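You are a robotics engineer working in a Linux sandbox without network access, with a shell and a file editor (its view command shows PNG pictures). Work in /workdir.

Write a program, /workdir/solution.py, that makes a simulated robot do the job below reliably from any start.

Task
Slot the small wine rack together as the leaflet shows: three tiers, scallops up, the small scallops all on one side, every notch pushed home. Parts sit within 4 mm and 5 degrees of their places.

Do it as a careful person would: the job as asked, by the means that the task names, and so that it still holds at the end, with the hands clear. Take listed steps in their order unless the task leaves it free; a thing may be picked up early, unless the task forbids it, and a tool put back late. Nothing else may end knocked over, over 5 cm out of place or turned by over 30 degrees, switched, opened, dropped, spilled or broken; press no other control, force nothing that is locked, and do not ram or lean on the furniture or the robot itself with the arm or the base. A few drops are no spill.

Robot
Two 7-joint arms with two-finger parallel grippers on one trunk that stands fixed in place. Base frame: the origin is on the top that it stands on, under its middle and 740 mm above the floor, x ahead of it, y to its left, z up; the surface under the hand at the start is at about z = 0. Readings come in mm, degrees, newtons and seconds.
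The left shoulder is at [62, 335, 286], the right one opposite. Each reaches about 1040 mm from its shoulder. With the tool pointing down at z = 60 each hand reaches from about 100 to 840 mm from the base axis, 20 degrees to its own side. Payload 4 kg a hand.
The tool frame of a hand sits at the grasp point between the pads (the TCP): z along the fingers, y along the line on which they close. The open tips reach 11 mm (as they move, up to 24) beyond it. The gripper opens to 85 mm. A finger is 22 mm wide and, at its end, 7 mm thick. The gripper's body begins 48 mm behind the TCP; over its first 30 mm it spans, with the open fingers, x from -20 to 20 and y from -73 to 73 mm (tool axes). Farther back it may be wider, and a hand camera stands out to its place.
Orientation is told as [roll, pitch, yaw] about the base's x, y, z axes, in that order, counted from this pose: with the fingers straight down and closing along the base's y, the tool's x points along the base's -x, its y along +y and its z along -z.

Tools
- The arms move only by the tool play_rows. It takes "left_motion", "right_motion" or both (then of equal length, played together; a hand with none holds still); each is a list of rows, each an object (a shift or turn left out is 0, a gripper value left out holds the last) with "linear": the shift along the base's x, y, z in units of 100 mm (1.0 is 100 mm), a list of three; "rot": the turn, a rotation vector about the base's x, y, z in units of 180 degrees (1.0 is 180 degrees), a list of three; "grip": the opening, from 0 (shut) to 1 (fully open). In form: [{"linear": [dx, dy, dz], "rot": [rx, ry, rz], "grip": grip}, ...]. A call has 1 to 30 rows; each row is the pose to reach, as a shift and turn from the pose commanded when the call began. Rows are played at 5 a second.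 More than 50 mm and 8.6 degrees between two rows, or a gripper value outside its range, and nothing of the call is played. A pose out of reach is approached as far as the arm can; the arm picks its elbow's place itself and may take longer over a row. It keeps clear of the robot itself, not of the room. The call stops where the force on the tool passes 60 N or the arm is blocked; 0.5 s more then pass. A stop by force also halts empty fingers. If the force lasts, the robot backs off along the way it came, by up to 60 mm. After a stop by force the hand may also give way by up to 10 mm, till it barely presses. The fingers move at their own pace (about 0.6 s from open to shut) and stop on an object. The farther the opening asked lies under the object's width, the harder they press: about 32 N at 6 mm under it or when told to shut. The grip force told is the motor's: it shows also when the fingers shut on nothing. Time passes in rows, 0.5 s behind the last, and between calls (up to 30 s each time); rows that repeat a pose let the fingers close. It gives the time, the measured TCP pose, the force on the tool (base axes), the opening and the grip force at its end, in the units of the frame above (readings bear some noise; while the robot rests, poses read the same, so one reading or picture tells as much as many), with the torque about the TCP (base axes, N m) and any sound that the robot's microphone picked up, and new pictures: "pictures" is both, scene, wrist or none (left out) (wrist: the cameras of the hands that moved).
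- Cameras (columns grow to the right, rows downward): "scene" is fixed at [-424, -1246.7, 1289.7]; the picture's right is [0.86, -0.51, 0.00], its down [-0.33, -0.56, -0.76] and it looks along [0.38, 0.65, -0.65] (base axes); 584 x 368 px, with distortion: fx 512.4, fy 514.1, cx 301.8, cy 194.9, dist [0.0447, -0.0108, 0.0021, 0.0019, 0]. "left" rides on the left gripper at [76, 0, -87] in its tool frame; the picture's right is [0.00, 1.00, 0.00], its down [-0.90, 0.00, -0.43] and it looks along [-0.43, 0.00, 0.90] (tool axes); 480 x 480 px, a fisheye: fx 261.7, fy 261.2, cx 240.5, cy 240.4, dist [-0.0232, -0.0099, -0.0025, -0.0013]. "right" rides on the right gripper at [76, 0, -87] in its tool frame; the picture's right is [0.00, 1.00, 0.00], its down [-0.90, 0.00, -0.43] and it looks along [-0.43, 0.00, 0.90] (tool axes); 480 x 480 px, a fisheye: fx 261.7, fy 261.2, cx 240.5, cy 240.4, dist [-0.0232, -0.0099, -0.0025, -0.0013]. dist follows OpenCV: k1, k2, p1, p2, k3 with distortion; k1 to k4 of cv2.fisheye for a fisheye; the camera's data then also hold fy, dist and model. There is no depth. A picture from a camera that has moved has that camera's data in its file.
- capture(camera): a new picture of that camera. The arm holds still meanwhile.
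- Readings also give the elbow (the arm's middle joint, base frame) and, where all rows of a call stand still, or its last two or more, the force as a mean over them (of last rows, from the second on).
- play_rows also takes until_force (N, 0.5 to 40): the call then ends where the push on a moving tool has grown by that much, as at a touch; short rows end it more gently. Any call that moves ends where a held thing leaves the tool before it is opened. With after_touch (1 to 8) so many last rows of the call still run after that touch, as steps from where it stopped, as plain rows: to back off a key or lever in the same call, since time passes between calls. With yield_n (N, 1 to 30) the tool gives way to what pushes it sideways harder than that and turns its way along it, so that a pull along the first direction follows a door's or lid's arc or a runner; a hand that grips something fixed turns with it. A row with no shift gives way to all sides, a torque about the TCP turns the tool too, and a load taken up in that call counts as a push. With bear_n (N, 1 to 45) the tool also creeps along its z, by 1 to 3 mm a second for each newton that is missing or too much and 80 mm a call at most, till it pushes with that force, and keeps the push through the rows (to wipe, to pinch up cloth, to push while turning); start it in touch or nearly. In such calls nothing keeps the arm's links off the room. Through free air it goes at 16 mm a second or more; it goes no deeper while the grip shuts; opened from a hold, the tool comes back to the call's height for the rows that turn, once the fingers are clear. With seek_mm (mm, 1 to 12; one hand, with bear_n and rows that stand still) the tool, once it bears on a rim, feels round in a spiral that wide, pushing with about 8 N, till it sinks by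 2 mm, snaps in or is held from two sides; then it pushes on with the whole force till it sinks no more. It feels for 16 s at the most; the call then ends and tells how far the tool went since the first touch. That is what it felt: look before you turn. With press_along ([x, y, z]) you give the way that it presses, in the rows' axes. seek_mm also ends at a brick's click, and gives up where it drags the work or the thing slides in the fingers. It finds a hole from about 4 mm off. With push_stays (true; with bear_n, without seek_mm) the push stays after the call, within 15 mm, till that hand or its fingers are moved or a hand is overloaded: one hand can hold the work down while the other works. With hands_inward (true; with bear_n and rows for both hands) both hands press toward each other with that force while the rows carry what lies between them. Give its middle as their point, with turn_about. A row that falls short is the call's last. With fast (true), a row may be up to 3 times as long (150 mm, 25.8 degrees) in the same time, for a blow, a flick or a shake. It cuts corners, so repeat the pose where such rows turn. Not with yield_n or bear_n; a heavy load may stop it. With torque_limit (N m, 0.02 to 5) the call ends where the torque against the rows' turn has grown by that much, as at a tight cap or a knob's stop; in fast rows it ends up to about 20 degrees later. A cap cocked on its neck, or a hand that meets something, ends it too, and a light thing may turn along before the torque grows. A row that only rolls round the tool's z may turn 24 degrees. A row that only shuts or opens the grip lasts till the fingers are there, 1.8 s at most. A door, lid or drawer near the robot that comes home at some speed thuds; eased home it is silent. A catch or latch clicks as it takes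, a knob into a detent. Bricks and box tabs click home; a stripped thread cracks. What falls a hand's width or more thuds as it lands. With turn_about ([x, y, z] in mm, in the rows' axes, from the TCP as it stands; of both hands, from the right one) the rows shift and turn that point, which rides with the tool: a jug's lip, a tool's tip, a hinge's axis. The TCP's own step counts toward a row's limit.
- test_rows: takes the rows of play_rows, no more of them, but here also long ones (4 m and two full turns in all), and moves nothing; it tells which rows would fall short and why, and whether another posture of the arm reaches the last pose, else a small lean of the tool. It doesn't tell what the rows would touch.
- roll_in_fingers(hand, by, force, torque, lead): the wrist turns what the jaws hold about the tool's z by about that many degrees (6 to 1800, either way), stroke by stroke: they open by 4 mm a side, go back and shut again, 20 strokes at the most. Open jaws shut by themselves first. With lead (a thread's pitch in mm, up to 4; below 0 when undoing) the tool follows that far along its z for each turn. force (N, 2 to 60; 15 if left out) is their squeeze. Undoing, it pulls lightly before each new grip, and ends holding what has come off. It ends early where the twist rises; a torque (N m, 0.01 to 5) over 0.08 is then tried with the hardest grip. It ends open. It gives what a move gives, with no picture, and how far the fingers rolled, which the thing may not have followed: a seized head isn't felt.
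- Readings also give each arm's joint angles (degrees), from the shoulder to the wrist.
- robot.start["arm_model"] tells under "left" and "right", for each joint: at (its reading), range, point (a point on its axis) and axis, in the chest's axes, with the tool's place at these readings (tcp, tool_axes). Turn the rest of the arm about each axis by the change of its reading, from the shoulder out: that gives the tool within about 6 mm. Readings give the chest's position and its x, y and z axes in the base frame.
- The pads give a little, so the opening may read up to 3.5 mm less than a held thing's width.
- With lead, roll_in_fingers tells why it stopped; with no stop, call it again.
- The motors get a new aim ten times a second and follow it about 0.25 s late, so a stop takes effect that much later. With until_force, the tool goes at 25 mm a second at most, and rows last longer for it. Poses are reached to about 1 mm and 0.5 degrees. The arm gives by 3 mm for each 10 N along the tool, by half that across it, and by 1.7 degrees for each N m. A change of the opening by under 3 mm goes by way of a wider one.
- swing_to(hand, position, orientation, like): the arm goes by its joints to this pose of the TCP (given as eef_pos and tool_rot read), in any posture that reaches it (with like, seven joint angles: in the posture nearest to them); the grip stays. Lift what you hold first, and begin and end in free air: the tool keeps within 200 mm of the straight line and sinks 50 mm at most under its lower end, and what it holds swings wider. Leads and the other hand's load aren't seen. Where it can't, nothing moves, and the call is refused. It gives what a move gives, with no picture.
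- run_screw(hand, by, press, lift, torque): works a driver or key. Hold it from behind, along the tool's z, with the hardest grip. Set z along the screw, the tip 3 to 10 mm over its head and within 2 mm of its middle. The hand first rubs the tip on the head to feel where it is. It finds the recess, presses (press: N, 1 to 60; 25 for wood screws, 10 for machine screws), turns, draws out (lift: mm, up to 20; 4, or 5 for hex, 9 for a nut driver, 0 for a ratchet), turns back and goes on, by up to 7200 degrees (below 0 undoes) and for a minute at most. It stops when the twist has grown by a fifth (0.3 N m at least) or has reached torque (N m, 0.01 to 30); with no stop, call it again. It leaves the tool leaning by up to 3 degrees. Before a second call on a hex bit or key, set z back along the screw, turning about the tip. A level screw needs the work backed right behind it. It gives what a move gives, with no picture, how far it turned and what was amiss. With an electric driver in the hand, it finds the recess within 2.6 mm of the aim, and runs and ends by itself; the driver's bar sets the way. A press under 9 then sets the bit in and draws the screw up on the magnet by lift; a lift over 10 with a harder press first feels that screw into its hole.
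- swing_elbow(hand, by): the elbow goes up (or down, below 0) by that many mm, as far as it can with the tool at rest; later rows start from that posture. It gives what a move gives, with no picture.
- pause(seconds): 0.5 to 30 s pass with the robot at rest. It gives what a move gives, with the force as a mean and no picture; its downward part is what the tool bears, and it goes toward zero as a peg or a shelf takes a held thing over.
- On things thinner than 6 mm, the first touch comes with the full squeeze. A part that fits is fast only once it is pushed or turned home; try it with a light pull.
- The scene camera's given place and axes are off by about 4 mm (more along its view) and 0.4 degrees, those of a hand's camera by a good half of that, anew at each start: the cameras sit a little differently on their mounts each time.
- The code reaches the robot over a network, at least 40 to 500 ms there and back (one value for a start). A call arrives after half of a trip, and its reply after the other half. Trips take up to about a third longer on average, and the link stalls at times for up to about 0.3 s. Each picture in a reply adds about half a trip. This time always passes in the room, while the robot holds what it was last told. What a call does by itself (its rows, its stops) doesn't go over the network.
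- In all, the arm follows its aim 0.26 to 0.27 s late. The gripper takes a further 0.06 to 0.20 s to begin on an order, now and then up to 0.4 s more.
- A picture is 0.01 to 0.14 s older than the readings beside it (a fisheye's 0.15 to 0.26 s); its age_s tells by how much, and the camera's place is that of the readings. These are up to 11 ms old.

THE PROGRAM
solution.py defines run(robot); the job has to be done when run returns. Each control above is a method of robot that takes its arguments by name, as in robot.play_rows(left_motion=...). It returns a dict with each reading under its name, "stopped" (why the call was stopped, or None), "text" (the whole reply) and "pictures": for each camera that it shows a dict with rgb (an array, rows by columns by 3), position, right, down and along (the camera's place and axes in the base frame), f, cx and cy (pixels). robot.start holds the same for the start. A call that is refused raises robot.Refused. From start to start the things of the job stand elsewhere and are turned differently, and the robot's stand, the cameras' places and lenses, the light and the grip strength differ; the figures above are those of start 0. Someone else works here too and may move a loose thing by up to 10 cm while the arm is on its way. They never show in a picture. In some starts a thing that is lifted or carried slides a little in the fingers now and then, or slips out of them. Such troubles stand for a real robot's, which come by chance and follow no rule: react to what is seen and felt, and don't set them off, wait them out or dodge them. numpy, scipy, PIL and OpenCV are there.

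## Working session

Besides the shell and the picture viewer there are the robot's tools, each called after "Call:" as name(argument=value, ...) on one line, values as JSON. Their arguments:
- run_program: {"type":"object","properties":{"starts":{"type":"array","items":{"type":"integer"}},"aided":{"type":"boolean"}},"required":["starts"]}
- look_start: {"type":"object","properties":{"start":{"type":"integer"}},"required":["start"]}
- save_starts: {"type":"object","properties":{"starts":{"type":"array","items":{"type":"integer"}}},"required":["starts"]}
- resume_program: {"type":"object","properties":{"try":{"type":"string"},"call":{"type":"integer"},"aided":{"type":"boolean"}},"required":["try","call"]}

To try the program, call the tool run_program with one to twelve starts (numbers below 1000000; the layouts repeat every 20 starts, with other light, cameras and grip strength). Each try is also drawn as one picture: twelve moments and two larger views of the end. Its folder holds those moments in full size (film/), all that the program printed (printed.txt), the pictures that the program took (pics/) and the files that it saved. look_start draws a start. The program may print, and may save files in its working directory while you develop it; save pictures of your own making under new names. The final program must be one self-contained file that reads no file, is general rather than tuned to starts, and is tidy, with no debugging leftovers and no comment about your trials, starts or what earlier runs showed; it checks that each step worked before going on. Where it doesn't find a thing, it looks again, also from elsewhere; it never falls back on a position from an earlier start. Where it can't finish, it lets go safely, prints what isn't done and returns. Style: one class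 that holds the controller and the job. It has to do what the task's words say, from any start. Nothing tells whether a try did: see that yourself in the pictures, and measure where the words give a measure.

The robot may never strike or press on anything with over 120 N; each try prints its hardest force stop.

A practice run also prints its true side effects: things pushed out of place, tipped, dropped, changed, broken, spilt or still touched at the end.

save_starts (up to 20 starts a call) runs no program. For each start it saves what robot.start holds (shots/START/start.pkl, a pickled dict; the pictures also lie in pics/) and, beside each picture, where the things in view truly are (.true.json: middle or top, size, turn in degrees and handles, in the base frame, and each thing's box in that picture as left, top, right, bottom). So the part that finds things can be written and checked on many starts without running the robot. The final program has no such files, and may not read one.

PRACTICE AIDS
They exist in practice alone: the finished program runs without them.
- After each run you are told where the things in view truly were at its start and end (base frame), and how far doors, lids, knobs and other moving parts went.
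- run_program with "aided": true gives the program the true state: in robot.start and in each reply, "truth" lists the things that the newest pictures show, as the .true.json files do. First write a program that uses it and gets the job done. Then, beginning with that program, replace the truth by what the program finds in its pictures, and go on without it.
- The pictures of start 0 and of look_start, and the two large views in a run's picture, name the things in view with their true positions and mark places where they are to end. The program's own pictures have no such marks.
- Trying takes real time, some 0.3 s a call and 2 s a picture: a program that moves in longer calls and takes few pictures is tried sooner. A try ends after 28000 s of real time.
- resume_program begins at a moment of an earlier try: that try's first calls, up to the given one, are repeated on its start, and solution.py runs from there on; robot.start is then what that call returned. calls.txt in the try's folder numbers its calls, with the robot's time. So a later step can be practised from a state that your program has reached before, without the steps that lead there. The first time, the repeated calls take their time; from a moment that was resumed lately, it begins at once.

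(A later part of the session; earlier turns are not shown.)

Call:
run_program(starts=[26,29,37,38,39,40,41,42])

```text
start 26: the program ran to its end; ended at 516 s after 233 calls; force stops 0; side effects: none; picture: runs/012_start26/film.png
truly, at the start (base frame, mm): low foot middle [245.0, -138.0, 17.0], turned 176.0 degrees; low foot middle [244.0, -249.0, 17.0], turned -9.0 degrees; neck rail middle [284.0, 27.0, 22.0], turned -3.0 degrees; bottle rail middle [359.0, 74.0, 22.0], turned 1.0 degrees; tall side middle [221.0, -386.0, 51.0], turned 0.0 degrees; tall side middle [355.0, -476.0, 51.0], turned -1.0 degrees; neck rail middle [313.0, 122.0, 22.0], turned 0.0 degrees; bottle rail middle [376.0, 179.0, 22.0], turned -7.0 degrees; tall side middle [326.0, -524.0, 51.0], turned -2.0 degrees; tall side middle [292.0, -594.0, 51.0], turned 4.0 degrees; neck rail middle [334.0, 238.0, 22.0], turned 2.0 degrees; bottle rail middle [349.0, 354.0, 22.0], turned 169.0 degrees; leaflet middle [583.0, -262.0, 133.0], turned -91.0 degrees; hanging loop middle [360.0, -870.0, 27.0], turned -90.0 degrees
truly, at the end (base frame, mm): low foot middle [199.0, -130.0, 17.0], turned 90.0 degrees; low foot middle [423.0, -130.0, 17.0], turned -90.0 degrees; neck rail middle [311.0, -53.0, 34.0], turned 0.0 degrees; bottle rail middle [311.0, -209.0, 34.0], turned 0.0 degrees; tall side middle [423.0, -131.0, 85.0], turned 90.0 degrees; tall side middle [199.0, -130.0, 85.0], turned 90.0 degrees; neck rail middle [311.0, -53.0, 136.0], turned 0.0 degrees; bottle rail middle [311.0, -209.0, 136.0], turned 0.0 degrees; tall side middle [199.0, -130.0, 187.0], turned 90.0 degrees; tall side middle [423.0, -131.0, 187.0], turned 90.0 degrees; neck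 rail middle [311.0, -52.0, 238.0], turned 0.0 degrees; bottle rail middle [311.0, -209.0, 238.0], turned 180.0 degrees; leaflet middle [583.0, -262.0, 133.0], turned -91.0 degrees
The rack is complete.

start 29: the program ran to its end; ended at 490 s after 250 calls; force stops 0; side effects: none; picture: runs/012_start29/film.png
truly, at the start (base frame, mm): low foot middle [311.0, 110.0, 17.0], turned -172.0 degrees; low foot middle [226.0, -49.0, 17.0], turned 110.0 degrees; neck rail middle [236.0, 186.0, 22.0], turned 173.0 degrees; bottle rail middle [297.0, 241.0, 22.0], turned -2.0 degrees; tall side middle [331.0, -212.0, 51.0], turned -19.0 degrees; tall side middle [291.0, -286.0, 51.0], turned 4.0 degrees; neck rail middle [412.0, 284.0, 22.0], turned -2.0 degrees; bottle rail middle [372.0, 353.0, 22.0], turned 1.0 degrees; tall side middle [272.0, -352.0, 51.0], turned 11.0 degrees; tall side middle [208.0, -459.0, 51.0], turned 24.0 degrees; neck rail middle [341.0, 419.0, 22.0], turned 1.0 degrees; bottle rail middle [337.0, 519.0, 22.0], turned -18.0 degrees; leaflet middle [571.0, -32.0, 133.0], turned -90.0 degrees
truly, at the end (base frame, mm): low foot middle [412.0, 8.0, 17.0], turned -90.0 degrees; low foot middle [188.0, 9.0, 17.0], turned 90.0 degrees; neck rail middle [300.0, 87.0, 34.0], turned 180.0 degrees; bottle rail middle [300.0, -69.0, 34.0], turned 0.0 degrees; tall side middle [188.0, 8.0, 85.0], turned -90.0 degrees; tall side middle [412.0, 9.0, 85.0], turned 90.0 degrees; neck rail middle [300.0, 86.0, 136.0], turned 0.0 degrees; bottle rail middle [300.0, -70.0, 136.0], turned 0.0 degrees; tall side middle [412.0, 9.0, 187.0], turned 90.0 degrees; tall side middle [188.0, 8.0, 187.0], turned 90.0 degrees; neck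 rail middle [300.0, 87.0, 238.0], turned 0.0 degrees; bottle rail middle [300.0, -69.0, 238.0], turned 0.0 degrees; hanging loop middle [360.0, -720.0, 27.0], turned -90.0 degrees; brass crown middle [380.0, -800.0, 12.0], turned -90.0 degrees; candle sleeve middle [288.0, -787.0, 29.0], turned -90.0 degrees; candle sleeve middle [222.0, -754.0, 29.0], turned -90.0 degrees
The rack is complete.

start 37: the program ran to its end; ended at 266 s after 96 calls; force stops 0; side effects: none; picture: runs/012_start37/film.png
truly, at the start (base frame, mm): low foot middle [381.0, 78.0, 17.0], turned -166.0 degrees; low foot middle [315.0, -163.0, 17.0], turned 2.0 degrees; neck rail middle [333.0, -9.0, 22.0], turned 11.0 degrees; bottle rail middle [222.0, 182.0, 22.0], turned -5.0 degrees; tall side middle [306.0, -237.0, 51.0], turned 0.0 degrees; tall side middle [281.0, -285.0, 51.0], turned -4.0 degrees; neck rail middle [372.0, 321.0, 22.0], turned 9.0 degrees; bottle rail middle [238.0, 502.0, 22.0], turned 9.0 degrees; tall side middle [370.0, -334.0, 51.0], turned 3.0 degrees; tall side middle [224.0, -420.0, 51.0], turned -12.0 degrees; neck rail middle [330.0, 387.0, 22.0], turned -5.0 degrees; bottle rail middle [263.0, 438.0, 22.0], turned 0.0 degrees; leaflet middle [619.0, 0.0, 133.0], turned -90.0 degrees
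truly, at the end (base frame, mm): low foot middle [198.0, 0.0, 17.0], turned -90.0 degrees; low foot middle [319.0, -155.0, 9.0], turned 14.0 degrees; neck rail middle [540.0, -384.0, 22.0], turned 45.0 degrees; bottle rail middle [222.0, 182.0, 22.0], turned -5.0 degrees; tall side middle [261.0, -504.0, 51.0], turned 0.0 degrees; tall side middle [281.0, -285.0, 51.0], turned -4.0 degrees; neck rail middle [372.0, 321.0, 22.0], turned 9.0 degrees; bottle rail middle [238.0, 502.0, 22.0], turned 9.0 degrees; tall side middle [370.0, -334.0, 51.0], turned 3.0 degrees; tall side middle [224.0, -420.0, 51.0], turned -12.0 degrees; neck rail middle [330.0, 387.0, 22.0], turned -5.0 degrees; bottle rail middle [263.0, 438.0, 22.0], turned 0.0 degrees; hanging loop middle [360.0, -720.0, 27.0], turned -90.0 degrees; brass crown middle [380.0, -800.0, 12.0], turned -90.0 degrees; candle sleeve middle [288.0, -787.0, 29.0], turned -90.0 degrees; candle sleeve middle [222.0, -754.0, 29.0], turned -90.0 degrees
Stopped: a foot board can't be found
Not in place: foot board of layer 1, neck board of layer 2, bottle board of layer 2, side board of layer 3, side board of layer 3, neck board of layer 4, bottle board of layer 4, side board of layer 5, side board of layer 5, neck board of layer 6, bottle board of layer 6

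start 38: the program ran to its end; ended at 827 s after 402 calls; force stops 0; side effects: none; picture: runs/012_start38/film.png
truly, at the start (base frame, mm): low foot middle [377.0, -188.0, 17.0], turned -100.0 degrees; low foot middle [146.0, -128.0, 17.0], turned -127.0 degrees; neck rail middle [217.0, 8.0, 22.0], turned 8.0 degrees; bottle rail middle [217.0, 98.0, 22.0], turned 1.0 degrees; tall side middle [345.0, -386.0, 51.0], turned -8.0 degrees; tall side middle [234.0, -472.0, 51.0], turned 0.0 degrees; neck rail middle [324.0, 155.0, 22.0], turned -5.0 degrees; bottle rail middle [336.0, 331.0, 22.0], turned 180.0 degrees; tall side middle [270.0, -514.0, 51.0], turned 0.0 degrees; tall side middle [218.0, -582.0, 51.0], turned 14.0 degrees; neck rail middle [286.0, 399.0, 22.0], turned 178.0 degrees; bottle rail middle [100.0, 217.0, 22.0], turned -2.0 degrees; leaflet middle [548.0, -121.0, 133.0], turned -92.0 degrees; hanging loop middle [310.0, -870.0, 27.0], turned -90.0 degrees; brass crown middle [330.0, -950.0, 12.0], turned -90.0 degrees
truly, at the end (base frame, mm): low foot middle [311.0, -270.0, 17.0], turned -180.0 degrees; low foot middle [311.0, -46.0, 17.0], turned -180.0 degrees; neck rail middle [233.0, -158.0, 34.0], turned 90.0 degrees; bottle rail middle [389.0, -159.0, 34.0], turned 90.0 degrees; tall side middle [311.0, -47.0, 85.0], turned 0.0 degrees; tall side middle [311.0, -271.0, 187.0], turned 0.0 degrees; neck rail middle [233.0, -159.0, 136.0], turned -90.0 degrees; bottle rail middle [389.0, -159.0, 136.0], turned 90.0 degrees; tall side middle [310.0, -47.0, 187.0], turned 0.0 degrees; tall side middle [311.0, -271.0, 85.0], turned 0.0 degrees; neck rail middle [232.0, -159.0, 238.0], turned 90.0 degrees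; bottle rail middle [389.0, -159.0, 238.0], turned -90.0 degrees
The rack is complete.

start 39: the program ran to its end; ended at 487 s after 216 calls; force stops 0; side effects: none; picture: runs/012_start39/film.png
truly, at the start (base frame, mm): low foot middle [315.0, 200.0, 17.0], turned 4.0 degrees; low foot middle [350.0, 30.0, 17.0], turned -143.0 degrees; neck rail middle [318.0, 319.0, 22.0], turned 173.0 degrees; bottle rail middle [207.0, 593.0, 22.0], turned 6.0 degrees; tall side middle [295.0, -111.0, 51.0], turned -6.0 degrees; tall side middle [422.0, -197.0, 51.0], turned -12.0 degrees; neck rail middle [290.0, 380.0, 22.0], turned -3.0 degrees; bottle rail middle [280.0, 439.0, 22.0], turned -2.0 degrees; tall side middle [331.0, -279.0, 51.0], turned -6.0 degrees; tall side middle [350.0, -352.0, 51.0], turned 9.0 degrees; neck rail middle [425.0, 492.0, 22.0], turned -4.0 degrees; bottle rail middle [348.0, 543.0, 22.0], turned 0.0 degrees; leaflet middle [564.0, 61.0, 133.0], turned -92.0 degrees
truly, at the end (base frame, mm): low foot middle [402.0, 89.0, 17.0], turned 90.0 degrees; low foot middle [178.0, 89.0, 17.0], turned -90.0 degrees; neck rail middle [291.0, 167.0, 34.0], turned -180.0 degrees; bottle rail middle [291.0, 10.0, 238.0], turned 0.0 degrees; tall side middle [179.0, 89.0, 85.0], turned -90.0 degrees; tall side middle [403.0, 89.0, 85.0], turned -90.0 degrees; neck rail middle [291.0, 167.0, 136.0], turned 0.0 degrees; bottle rail middle [291.0, 11.0, 34.0], turned 0.0 degrees; tall side middle [178.0, 88.0, 187.0], turned 90.0 degrees; tall side middle [402.0, 88.0, 187.0], turned 90.0 degrees; neck rail middle [290.0, 166.0, 238.0], turned 0.0 degrees; bottle rail middle [290.0, 11.0, 136.0], turned 0.0 degrees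; hanging loop middle [360.0, -620.0, 27.0], turned -90.0 degrees; brass crown middle [380.0, -700.0, 12.0], turned -90.0 degrees; candle sleeve middle [288.0, -687.0, 29.0], turned -90.0 degrees; candle sleeve middle [222.0, -654.0, 29.0], turned -90.0 degrees
The rack is complete.

start 40: the program ran to its end; ended at 1074 s after 338 calls; force stops 0; side effects: wrack side11 is still touched; picture: runs/012_start40/film.png
truly, at the start (base frame, mm): low foot middle [270.0, 131.0, 17.0], turned -26.0 degrees; low foot middle [162.0, -197.0, 17.0], turned 14.0 degrees; neck rail middle [234.0, -40.0, 22.0], turned 29.0 degrees; bottle rail middle [383.0, 451.0, 22.0], turned 10.0 degrees; tall side middle [368.0, -307.0, 51.0], turned -1.0 degrees; tall side middle [342.0, -346.0, 51.0], turned 1.0 degrees; neck rail middle [265.0, 225.0, 22.0], turned 175.0 degrees; bottle rail middle [260.0, 273.0, 22.0], turned 0.0 degrees; tall side middle [325.0, -417.0, 51.0], turned -12.0 degrees; tall side middle [237.0, -515.0, 51.0], turned -1.0 degrees; neck rail middle [382.0, 326.0, 22.0], turned -2.0 degrees; bottle rail middle [371.0, 374.0, 22.0], turned 4.0 degrees; leaflet middle [527.0, 19.0, 133.0], turned -87.0 degrees
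truly, at the end (base frame, mm): low foot middle [245.0, -89.0, 17.0], turned -25.0 degrees; low foot middle [165.0, -258.0, 9.0], turned -21.0 degrees; neck rail middle [125.0, -156.0, 38.0], turned 64.0 degrees; bottle rail middle [383.0, 451.0, 22.0], turned 10.0 degrees; tall side middle [394.0, -334.0, 9.0], turned -4.0 degrees; tall side middle [250.0, -78.0, 190.0], turned -27.0 degrees; neck rail middle [127.0, -143.0, 150.0], turned 62.0 degrees; bottle rail middle [269.0, -223.0, 38.0], turned 65.0 degrees; tall side middle [247.0, -84.0, 86.0], turned -25.0 degrees; tall side middle [137.0, -300.0, 109.0], turned -32.0 degrees; neck rail middle [382.0, 326.0, 22.0], turned -2.0 degrees; bottle rail middle [272.0, -215.0, 137.0], turned -115.0 degrees; hanging loop middle [310.0, -770.0, 27.0], turned -90.0 degrees
Stopped: a foot board can't be found
Not in place: foot board of layer 1, foot board of layer 1, neck board of layer 2, bottle board of layer 2, side board of layer 3, side board of layer 3, neck board of layer 4, bottle board of layer 4, side board of layer 5, side board of layer 5, neck board of layer 6, bottle board of layer 6

start 41: the program ran to its end; ended at 419 s after 196 calls; force stops 0; side effects: none; picture: runs/012_start41/film.png
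truly, at the start (base frame, mm): low foot middle [358.0, 195.0, 17.0], turned -7.0 degrees; low foot middle [330.0, 29.0, 17.0], turned 30.0 degrees; neck rail middle [329.0, 274.0, 22.0], turned -11.0 degrees; bottle rail middle [320.0, 335.0, 22.0], turned 0.0 degrees; tall side middle [275.0, -163.0, 51.0], turned 1.0 degrees; tall side middle [302.0, -215.0, 51.0], turned 4.0 degrees; neck rail middle [248.0, 387.0, 22.0], turned -4.0 degrees; bottle rail middle [303.0, 432.0, 22.0], turned 0.0 degrees; tall side middle [353.0, -265.0, 51.0], turned -3.0 degrees; tall side middle [407.0, -372.0, 51.0], turned -2.0 degrees; neck rail middle [390.0, 490.0, 22.0], turned 6.0 degrees; bottle rail middle [380.0, 604.0, 22.0], turned -176.0 degrees; leaflet middle [589.0, 162.0, 133.0], turned -87.0 degrees
truly, at the end (base frame, mm): low foot middle [422.0, 60.0, 17.0], turned -90.0 degrees; low foot middle [198.0, 60.0, 17.0], turned 90.0 degrees; neck rail middle [310.0, 138.0, 34.0], turned 0.0 degrees; bottle rail middle [310.0, -18.0, 34.0], turned 0.0 degrees; tall side middle [422.0, 59.0, 85.0], turned 90.0 degrees; tall side middle [198.0, 60.0, 85.0], turned 90.0 degrees; neck rail middle [310.0, 138.0, 136.0], turned 0.0 degrees; bottle rail middle [310.0, -18.0, 136.0], turned 0.0 degrees; tall side middle [198.0, 60.0, 187.0], turned 90.0 degrees; tall side middle [422.0, 59.0, 187.0], turned 90.0 degrees; neck rail middle [310.0, 138.0, 238.0], turned 0.0 degrees; bottle rail middle [310.0, -18.0, 238.0], turned 180.0 degrees; hanging loop middle [360.0, -620.0, 27.0], turned -90.0 degrees; brass crown middle [380.0, -700.0, 12.0], turned -90.0 degrees; candle sleeve middle [288.0, -687.0, 29.0], turned -90.0 degrees; candle sleeve middle [222.0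, -654.0, 29.0], turned -90.0 degrees
The rack is complete.

start 42: the program ran to its end; ended at 506 s after 260 calls; force stops 0; side effects: none; picture: runs/012_start42/film.png
truly, at the start (base frame, mm): low foot middle [280.0, -20.0, 17.0], turned 140.0 degrees; low foot middle [284.0, -167.0, 17.0], turned -19.0 degrees; neck rail middle [239.0, 122.0, 22.0], turned -8.0 degrees; bottle rail middle [352.0, 183.0, 22.0], turned 0.0 degrees; tall side middle [343.0, -284.0, 51.0], turned 13.0 degrees; tall side middle [292.0, -364.0, 51.0], turned -4.0 degrees; neck rail middle [315.0, 241.0, 22.0], turned 1.0 degrees; bottle rail middle [326.0, 282.0, 22.0], turned 0.0 degrees; tall side middle [258.0, -417.0, 51.0], turned -3.0 degrees; tall side middle [382.0, -498.0, 51.0], turned -10.0 degrees; neck rail middle [321.0, 340.0, 22.0], turned 9.0 degrees; bottle rail middle [424.0, 414.0, 22.0], turned 0.0 degrees; leaflet middle [580.0, -111.0, 133.0], turned -95.0 degrees
truly, at the end (base frame, mm): low foot middle [197.0, -60.0, 17.0], turned 89.0 degrees; low foot middle [421.0, -62.0, 17.0], turned -91.0 degrees; neck rail middle [310.0, 17.0, 34.0], turned 0.0 degrees; bottle rail middle [309.0, -139.0, 34.0], turned 0.0 degrees; tall side middle [198.0, -60.0, 85.0], turned 89.0 degrees; tall side middle [421.0, -62.0, 85.0], turned 89.0 degrees; neck rail middle [310.0, 16.0, 238.0], turned 0.0 degrees; bottle rail middle [309.0, -140.0, 238.0], turned 0.0 degrees; tall side middle [422.0, -63.0, 187.0], turned -90.0 degrees; tall side middle [198.0, -61.0, 187.0], turned 90.0 degrees; neck rail middle [310.0, 17.0, 136.0], turned 0.0 degrees; bottle rail middle [309.0, -139.0, 136.0], turned 0.0 degrees; hanging loop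 middle [360.0, -770.0, 27.0], turned -90.0 degrees
The rack is complete.
```

```bash
cd /workdir/dev; python ev.py 012; grep -v "^  \(calib\|down\|bear\|seat\)" ../runs/012_start40/debug.txt | cut -c1-170 | head -90
```

```text
26 u | S12 | u | width 0.3 | u | S12 | u | u | u | S12 | done 516.1 0
29 S12 | slide(147.8 bottle right: [-0.1 -5.1  0.6]) | u | RACK moved 0.78 [ 2.2  2.3  0.   0.   0.  -0. ] | S12 | done 489.6 0
37 S12 | park | park | u | STOP(156.5 foot left 178.4 stopped in row 8 (left hand): the held thing left the too) | ASTRAY 178.4 left [97.4 64.8 18.1  0.3 -0.3 52.5] [32.9, 51.3, -39.4, 88.7, 38.2, 53.9, 57 | PUTBACK 178.4 False [357.3 -96.8  60.4] | S11 | S11 | Not finished a foot board can't be found | done 266.4 11
38 u | u | S12 | u | stuck(247.7 neck left) | stuck(247.7 neck left) | pick?(344.6 side right 0.76 270) | slide(344.6 side right: [  0.8 -21.2  -0. ]) | slide(410.6 bottle right: [-1.4 -4.4  1.7]) | u | S12 | S12 | S12 | slide(678.6 neck left: [-1.9  0.3  3.3]) | stuck(678.6 neck left) | slide(678.6 neck left: [ 1.6 -3.4 -2.8]) | S12 | slide(751.6 neck right: [-0.2 -4.5  0.6]) | S12 | done 826.8 0
39 u | u | S12 | STOP(75.2 foot right 89.5 stopped in row 11 (right hand): the held thing left the to) | ASTRAY 89.5 right [ 32.3 -23.3  18.9  -0.1  -0.1  25. ] [46.9, 48.8, -14.3, 81.3, 14.0, 51 | PUTBACK 89.5 False [379.  121.9  60.3] | S12 | u | slide(246.6 side left: [-0.8 -3.3  0.5]) | slide(326.4 side right: [ 0.3 -3.2 -0.2]) | u | u | S12 | done 486.7 0
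40 u | S12 | STOP(71.3 foot left 85.2 stopped in row 1 (left hand): the held thing left the tool) | ASTRAY 85.2 left [-29.1 -70.6  19.8  -0.1  -0.   26.7] [31.3, 25.1, -14.6, 133.6, 15.4, 22 | PUTBACK 85.2 False [270.7 132.6  69. ] | S12 | slide(144.6 neck right: [ -1.  -28.9   0.1]) | u | slide(290.1 bottle left: [ 0.1 -5.5 -0. ]) | STOP(351.5 side right 365.8 stopped in row 12 (right hand): the held thing left the t) | PUTBACK 365.8 False [ 302.3 -167.7  297.7] | S11 | S10 | u | pick?(422.3 bottle left 0.07 2792) | S11 | S7 | pick?(500.9 side right 0.63 24604) | PUTBACK 541.0 True [302.9  62.5 197.6] | u | u | S6 | S6 | pick?(615.2 neck right 0.04 24767) | u | u | RACK moved 0.81 [115.7   2.1   0.    0.    0.  -16.5] | S5 | S7 | pick?(707.3 side right 0.54 7488) | PUTBACK 756.0 True [267.7 -42.5 159.7] | u | u | S7 | S7 | pick?(838.7 side right 0.54 7485) | ASTRAY 881.3 right [-1.1  0.4 -9.9  0.  -0.1  0.2] [54.4, 16.7, 0.6, 115.2, -0.2, 48.1, 10 | PUTBACK 881.3 True [268.4 -42.5 169.3] | ASTRAY 885.0 right [ 0.3 -1.  10.   0.2  0.3 -0.3] [48.8, 14.9, -0.6, 116.3, -6.6, 47.5, 1 | u | u | RACK moved 0.72 [ 0.9 -2.9  0.   0.   0.   3. ] | S4 | S3 | u | ASTRAY 989.5 left [ 6.9 -9.4 -3.3 -3.6 -0.6 -1.9] [50.7, 26.2, -8.1, 106.5, 0.6, 45.4, -44 | ASTRAY 994.5 left [-9.5  7.9  3.4  3.7  0.7  1.9] [3.1, 6.9, 12.1, 95.6, 2.1, 76.3, 10.3] | u | S2 | S2 | Not finished a foot board can't be found | done 1073.9 12
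41 u | S12 | u | slide(151.7 side left: [ 0.  -3.8 -0. ]) | slide(217.7 bottle left: [-0.2 -4.9  0.8]) | slide(269.6 side right: [-0.6 -2.9  0.3]) | slide(299.3 side right: [ 0.2 -9.9 -0. ]) | u | S12 | done 418.7 0
42 S12 | slide(30.7 foot left: [ 0.1 -4.3 -0.3]) | STOP(68.9 foot left 80.7 stopped in row 2 (left hand): the held thing left the tool) | ASTRAY 80.7 left [107.8 -85.9  19.1   0.1   0.  -70.8] [58.6, 47.6, -12.5, 83.6, 12.2, 50. | PUTBACK 80.7 False [ 283.5 -167.3   60.3] | S12 | slide(110.6 foot left: [-0.2 -8.3 -0.3]) | slide(347.9 side right: [-0.4 -3.6  0.3]) | S12 | done 505.7 0
  UNWIND 9.1 right [ 1.8 14.5 35.3 87.8 -8.5 80.6 34.1] [-13.5  13.4  15.   87.3  -3.5  80.   28.8] 0.66
  UNWOUND 11.4 right [-13.7  13.4  14.7  87.2  -3.4  80.   28.6] None
survey 31.3 12 [('s', 237, -515), ('s', 325, -417), ('s', 368, -307), ('s', 342, -346), ('b', 371, 374), ('n', 234, -40), ('b', 383, 451), ('n', 265, 225), ('n', 382, 326
MOVE 31.3 foot left [ 161.9 -196.6] -> [ 300. -162.    0.] slot hold [ 0. 29.] 0 3.6
  pick 54.2 [ 0.1 -0.5  0. ] 0.83 surprise 0
  held [-0.   0.1  0.   0.  -0.1 -0.1] 0.71 58 w 17.9
  held [ 0.   0.  -0.2 -0.  -0.4 -0.1] 0.67 58 w 17.9
  misfit 68.4 [0.1 0.  0.2]
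MOVE 71.3 foot left [270.1 131.4] -> [299.9  62.    0. ] slot hold [ 0.  39.2] 0 4.6
  pick 78.0 [ 0.   0.6 -0.1] 0.84 surprise 0
  STOP 85.2 stopped in row 1 (left hand): the held thing left the tool; the commanded pose is now the measured one
  ASTRAY 85.2 left [-29.1 -70.6  19.8  -0.1  -0.   26.7] [31.3, 25.1, -14.6, 133.6, 15.4, 22.8, -32.2]
  PUTBACK 85.2 False [270.7 132.6  69. ]
  slot 0 True [ 0.2 -0.3 -0.2 -0.4 -0.  -0.1] 0.84 1.0
survey 111.7 12 [('s', 325, -417), ('s', 237, -516), ('s', 368, -307), ('s', 342, -346), ('n', 234, -39), ('n', 265, 226), ('b', 260, 274), ('b', 371, 374), ('b', 382, 45
MOVE 111.7 foot left [269.6 131.1] -> [299.9  62.    0. ] slot hold [ 0.  33.2] 0 4.8
  pick 126.9 [ 0.2 -0.2 -0.1] 0.78 surprise 0
  held [-0.1  0.   0.3 -0.   0.2  0. ] 0.7 61 w 18.0
  held [-0.1 -0.1  0.2 -0.   0.2  0. ] 0.63 60 w 18.0
  misfit 141.6 [0.3 0.3 1.2]
MOVE 144.6 neck right [234.  -39.4] -> [221.2 -49.9  12. ] slot hold [ 0.  33.2] 0 1.5
  pick 153.9 [-0.4 -0.6 -0.1] 0.92 surprise 0
  first try [-3.4  0.7 -6.1 -0.2 -0.7  0.1] 0.25
  held [ -1.   -0.2 -28.9  -0.    0.1  -0.2] 0.78 96 w 18.1
  held [-0.4 -0.2 -0.5 -0.  -0.  -0.2] 0.73 107 w 18.1
  held [-0.5 -0.1 -0.4  0.   0.2 -0.2] 0.71 106 w 18.1
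  misfit 173.2 [0.1 0.2 0.5]
MOVE 176.6 bottle right [259.8 274.1] -> [378.3 -50.8  12. ] slot hold [ 0.  33.2] 0 5.0
  pick 180.9 [-0.5 -0.6 -0.1] 0.86 surprise 83
  held [ 0.1  0.  -0.1 -0.   0.3 -0.1] 0.77 57 w 18.0
  held [ 0.7  0.1 -1.5 -0.  -0.6 -0.1] 0.74 58 w 18.0
  held [-0.3  0.1  0.8  0.1  0.2 -0.1] 0.77 57 w 18.0
  misfit 199.8 [0.2 0.8 1.5]
MOVE 202.9 side right [ 324.6 -417.2] -> [300.4  61.2  34. ] slot hold [ 0.  91.2] 0 5.1
  pick 208.0 [-0.2  0.4 -0.1] 0.84 surprise 0
  held [-0.9 -0.   0.4  0.   0.7  0. ] 0.68 53 w 17.9
  held [-0.1 -0.1  0.   0.   0.1  0.1] 0.62 53 w 17.9
  held [-0.7 -0.1 -0.   0.1  0.5  0.1] 0.74 53 w 17.9
  misfit 227.1 [0.5 0.2 0.4]
MOVE 230.6 side right [ 236.8 -515.5] -> [ 300.2 -162.7   34. ] slot hold [ 0.  91.2] 0 6.6
  UNWIND 235.4 right [-1.6 14.1 30.4 87.9 -7.1 79.9 32.5] [-13.3  13.4  15.   87.5  -3.4  79.5  28.6] 0.49
  UNWOUND 237.3 right [-12.4  13.4  16.1  87.5  -3.6  79.5  28.8] None
  pick 240.1 [-0.5  0.1  0. ] 0.82 surprise 0
  held [-2.  -0.   1.5  0.1  1.4  0.1] 0.71 52 w 17.9
  held [-0.3 -0.1  0.3  0.1  0.2  0.1] 0.65 52 w 17.9
  held [-0.9  0.  -0.5 -0.   0.9 -0. ] 0.62 52 w 17.9
  misfit 257.2 [0.6 0.4 1.8]
MOVE 260.8 neck right [265.3 225.5] -> [222.  -50.4 114. ] slot hold [ 0.  33.2] 0 4.3
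  pick 267.8 [-0.5  1.1 -0.1] 0.87 surprise 0
  held [-0.4  0.1  0.3  0.1  0.7 -0. ] 0.79 57 w 17.9
  held [-0.4  0.1  0.3  0.1  0.7 -0. ] 0.81 57 w 17.9
  held [-0.3  0.1  0.3  0.   0.6  0. ] 0.81 57 w 17.9
  misfit 286.9 [0.2 0.5 0.1]
MOVE 290.1 bottle left [371.3 374.3] -> [379.4 -51.5 114. ] slot hold [ 0.  33.2] 0 7.0
  pick 297.1 [ 0.2 -0.7 -0.1] 0.84 surprise 0
  held [ 0.1  0.  -5.5  0.  -0.  -0. ] 0.83 64 w 18.2
  held [-0.1  0.1  0.6  0.   0.4 -0.1] 0.71 63 w 18.2
  held [-0.1  0.   0.7  0.   0.6 -0.1] 0.63 63 w 18.2
  misfit 316.9 [0.4 0.3 1.4]
MOVE 321.3 side right [ 342.2 -346.1] -> [301.3  61.2 136. ] slot hold [ 0.  91.2] 0 6.2
  pick 329.5 [-0.2  0.1 -0.2] 0.85 surprise 30
  held [-0.9  0.   0.6 -0.   0.6 -0.1] 0.69 52 w 17.9
  held [-0.3  0.   0.2 -0.1  0.2 -0.1] 0.62 52 w 17.9
  held [-0.8  0.   0.1 -0.   0.6 -0. ] 0.63 52 w 17.9
  misfit 348.2 [1.1 0.9 1.5]
MOVE 351.5 side right [ 367.9 -306.5] -> [ 300.8 -162.9  136. ] slot hold [ 0.  91.2] 0 3.9
  pick 356.1 [-0.2  0.1 -0. ] 0.87 surprise 0
  STOP 365.8 stopped in row 12 (right hand): the held thing left the tool; the commanded pose is now the measured one
  ASTRAY 365.8 right [ 1.9  4.8 -0.3 -0.6  0.2  0.3] [-6.2, 0.2, -40.1, 108.3, 0.9, 71.6, -34.5]
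  PUTBACK 365.8 False [ 302.3 -167.7  297.7]
  slot 4 True [ -0.2  -0.9   0.2   0.1   0.4 179.4] 0.67 1.0
  slot 4 False [-2.2 -0.1 -0.3 -1.4  1.4 -0.1] 0.18 0.49
survey 392.1 11 [('s', 301, 62), ('n', 382, 327), ('b', 383, 452)] 0.67
  slot 3 True [ 1.  -0.3 -0.2  0.6 -0.  -0.1] 0.7 1.0
  slot 3 True [  -0.4    0.    -0.4   -0.1   -0.3 -179.9] 0.68 1.0
survey 422.3 10 [('b', 379, -51), ('b', 383, 452), ('n', 382, 327)] 0.68
MOVE 422.3 bottle left [379.4 -51.4] -> [379.5 -51.  114. ] slot hold [ 0.  33.2] 0 1.3
  UNWIND 437.8 left [-62.4  24.2 -74.6  90.2  23.5  83.7 -13.5] [ 1.2  9.3 15.  92.1 -2.4 78.8 14.1] 0.28
  UNWOUND 443.0 left [-0.7  9.2 12.7 92.2 -2.  78.7 13.7] None
  pick 447.8 [-3.7 -0.8  0.8] 0.07 surprise 2792
  slot 3 True [ 3.6 -2.   5.5  0.7  2.4 -1.2] 0.69 1.0
  slot 3 False [ 0.6 -1.2  5.6 -0.4  2.4 -1.1] 0.64 1.0
survey 471.9 11 [('n', 224, -47), ('b', 381, -50), ('s', 391, -58), ('b', 382, 452), ('n', 382, 327)] 0.64
  slot 2 True [ -3.6  -1.8   0.3   0.2  -0.1 179.1] 0.3 0.99
  slot 2 True [  0.2  -3.4   0.2   0.1   3.4 178.8] 0.49 1.0
survey 500.9 7 [('s', 301, -160), ('b', 383, 452), ('n', 382, 327)] 0.49
MOVE 500.9 side right [ 300.6 -159.5] -> [301.1  61.1  34. ] slot hold [ 0.  91.2] 0 1.1
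  pick 531.6 [-0.2 -0.4 -0. ] 0.63 surprise 24604
  first try [ 0.1 -0.1  2.   0.1 -0.5 -0. ] 0.14
  held [ 1.2 -0.1  0.8  0.1 -0.7 -0.1] 0.13 47 w 18.1
```

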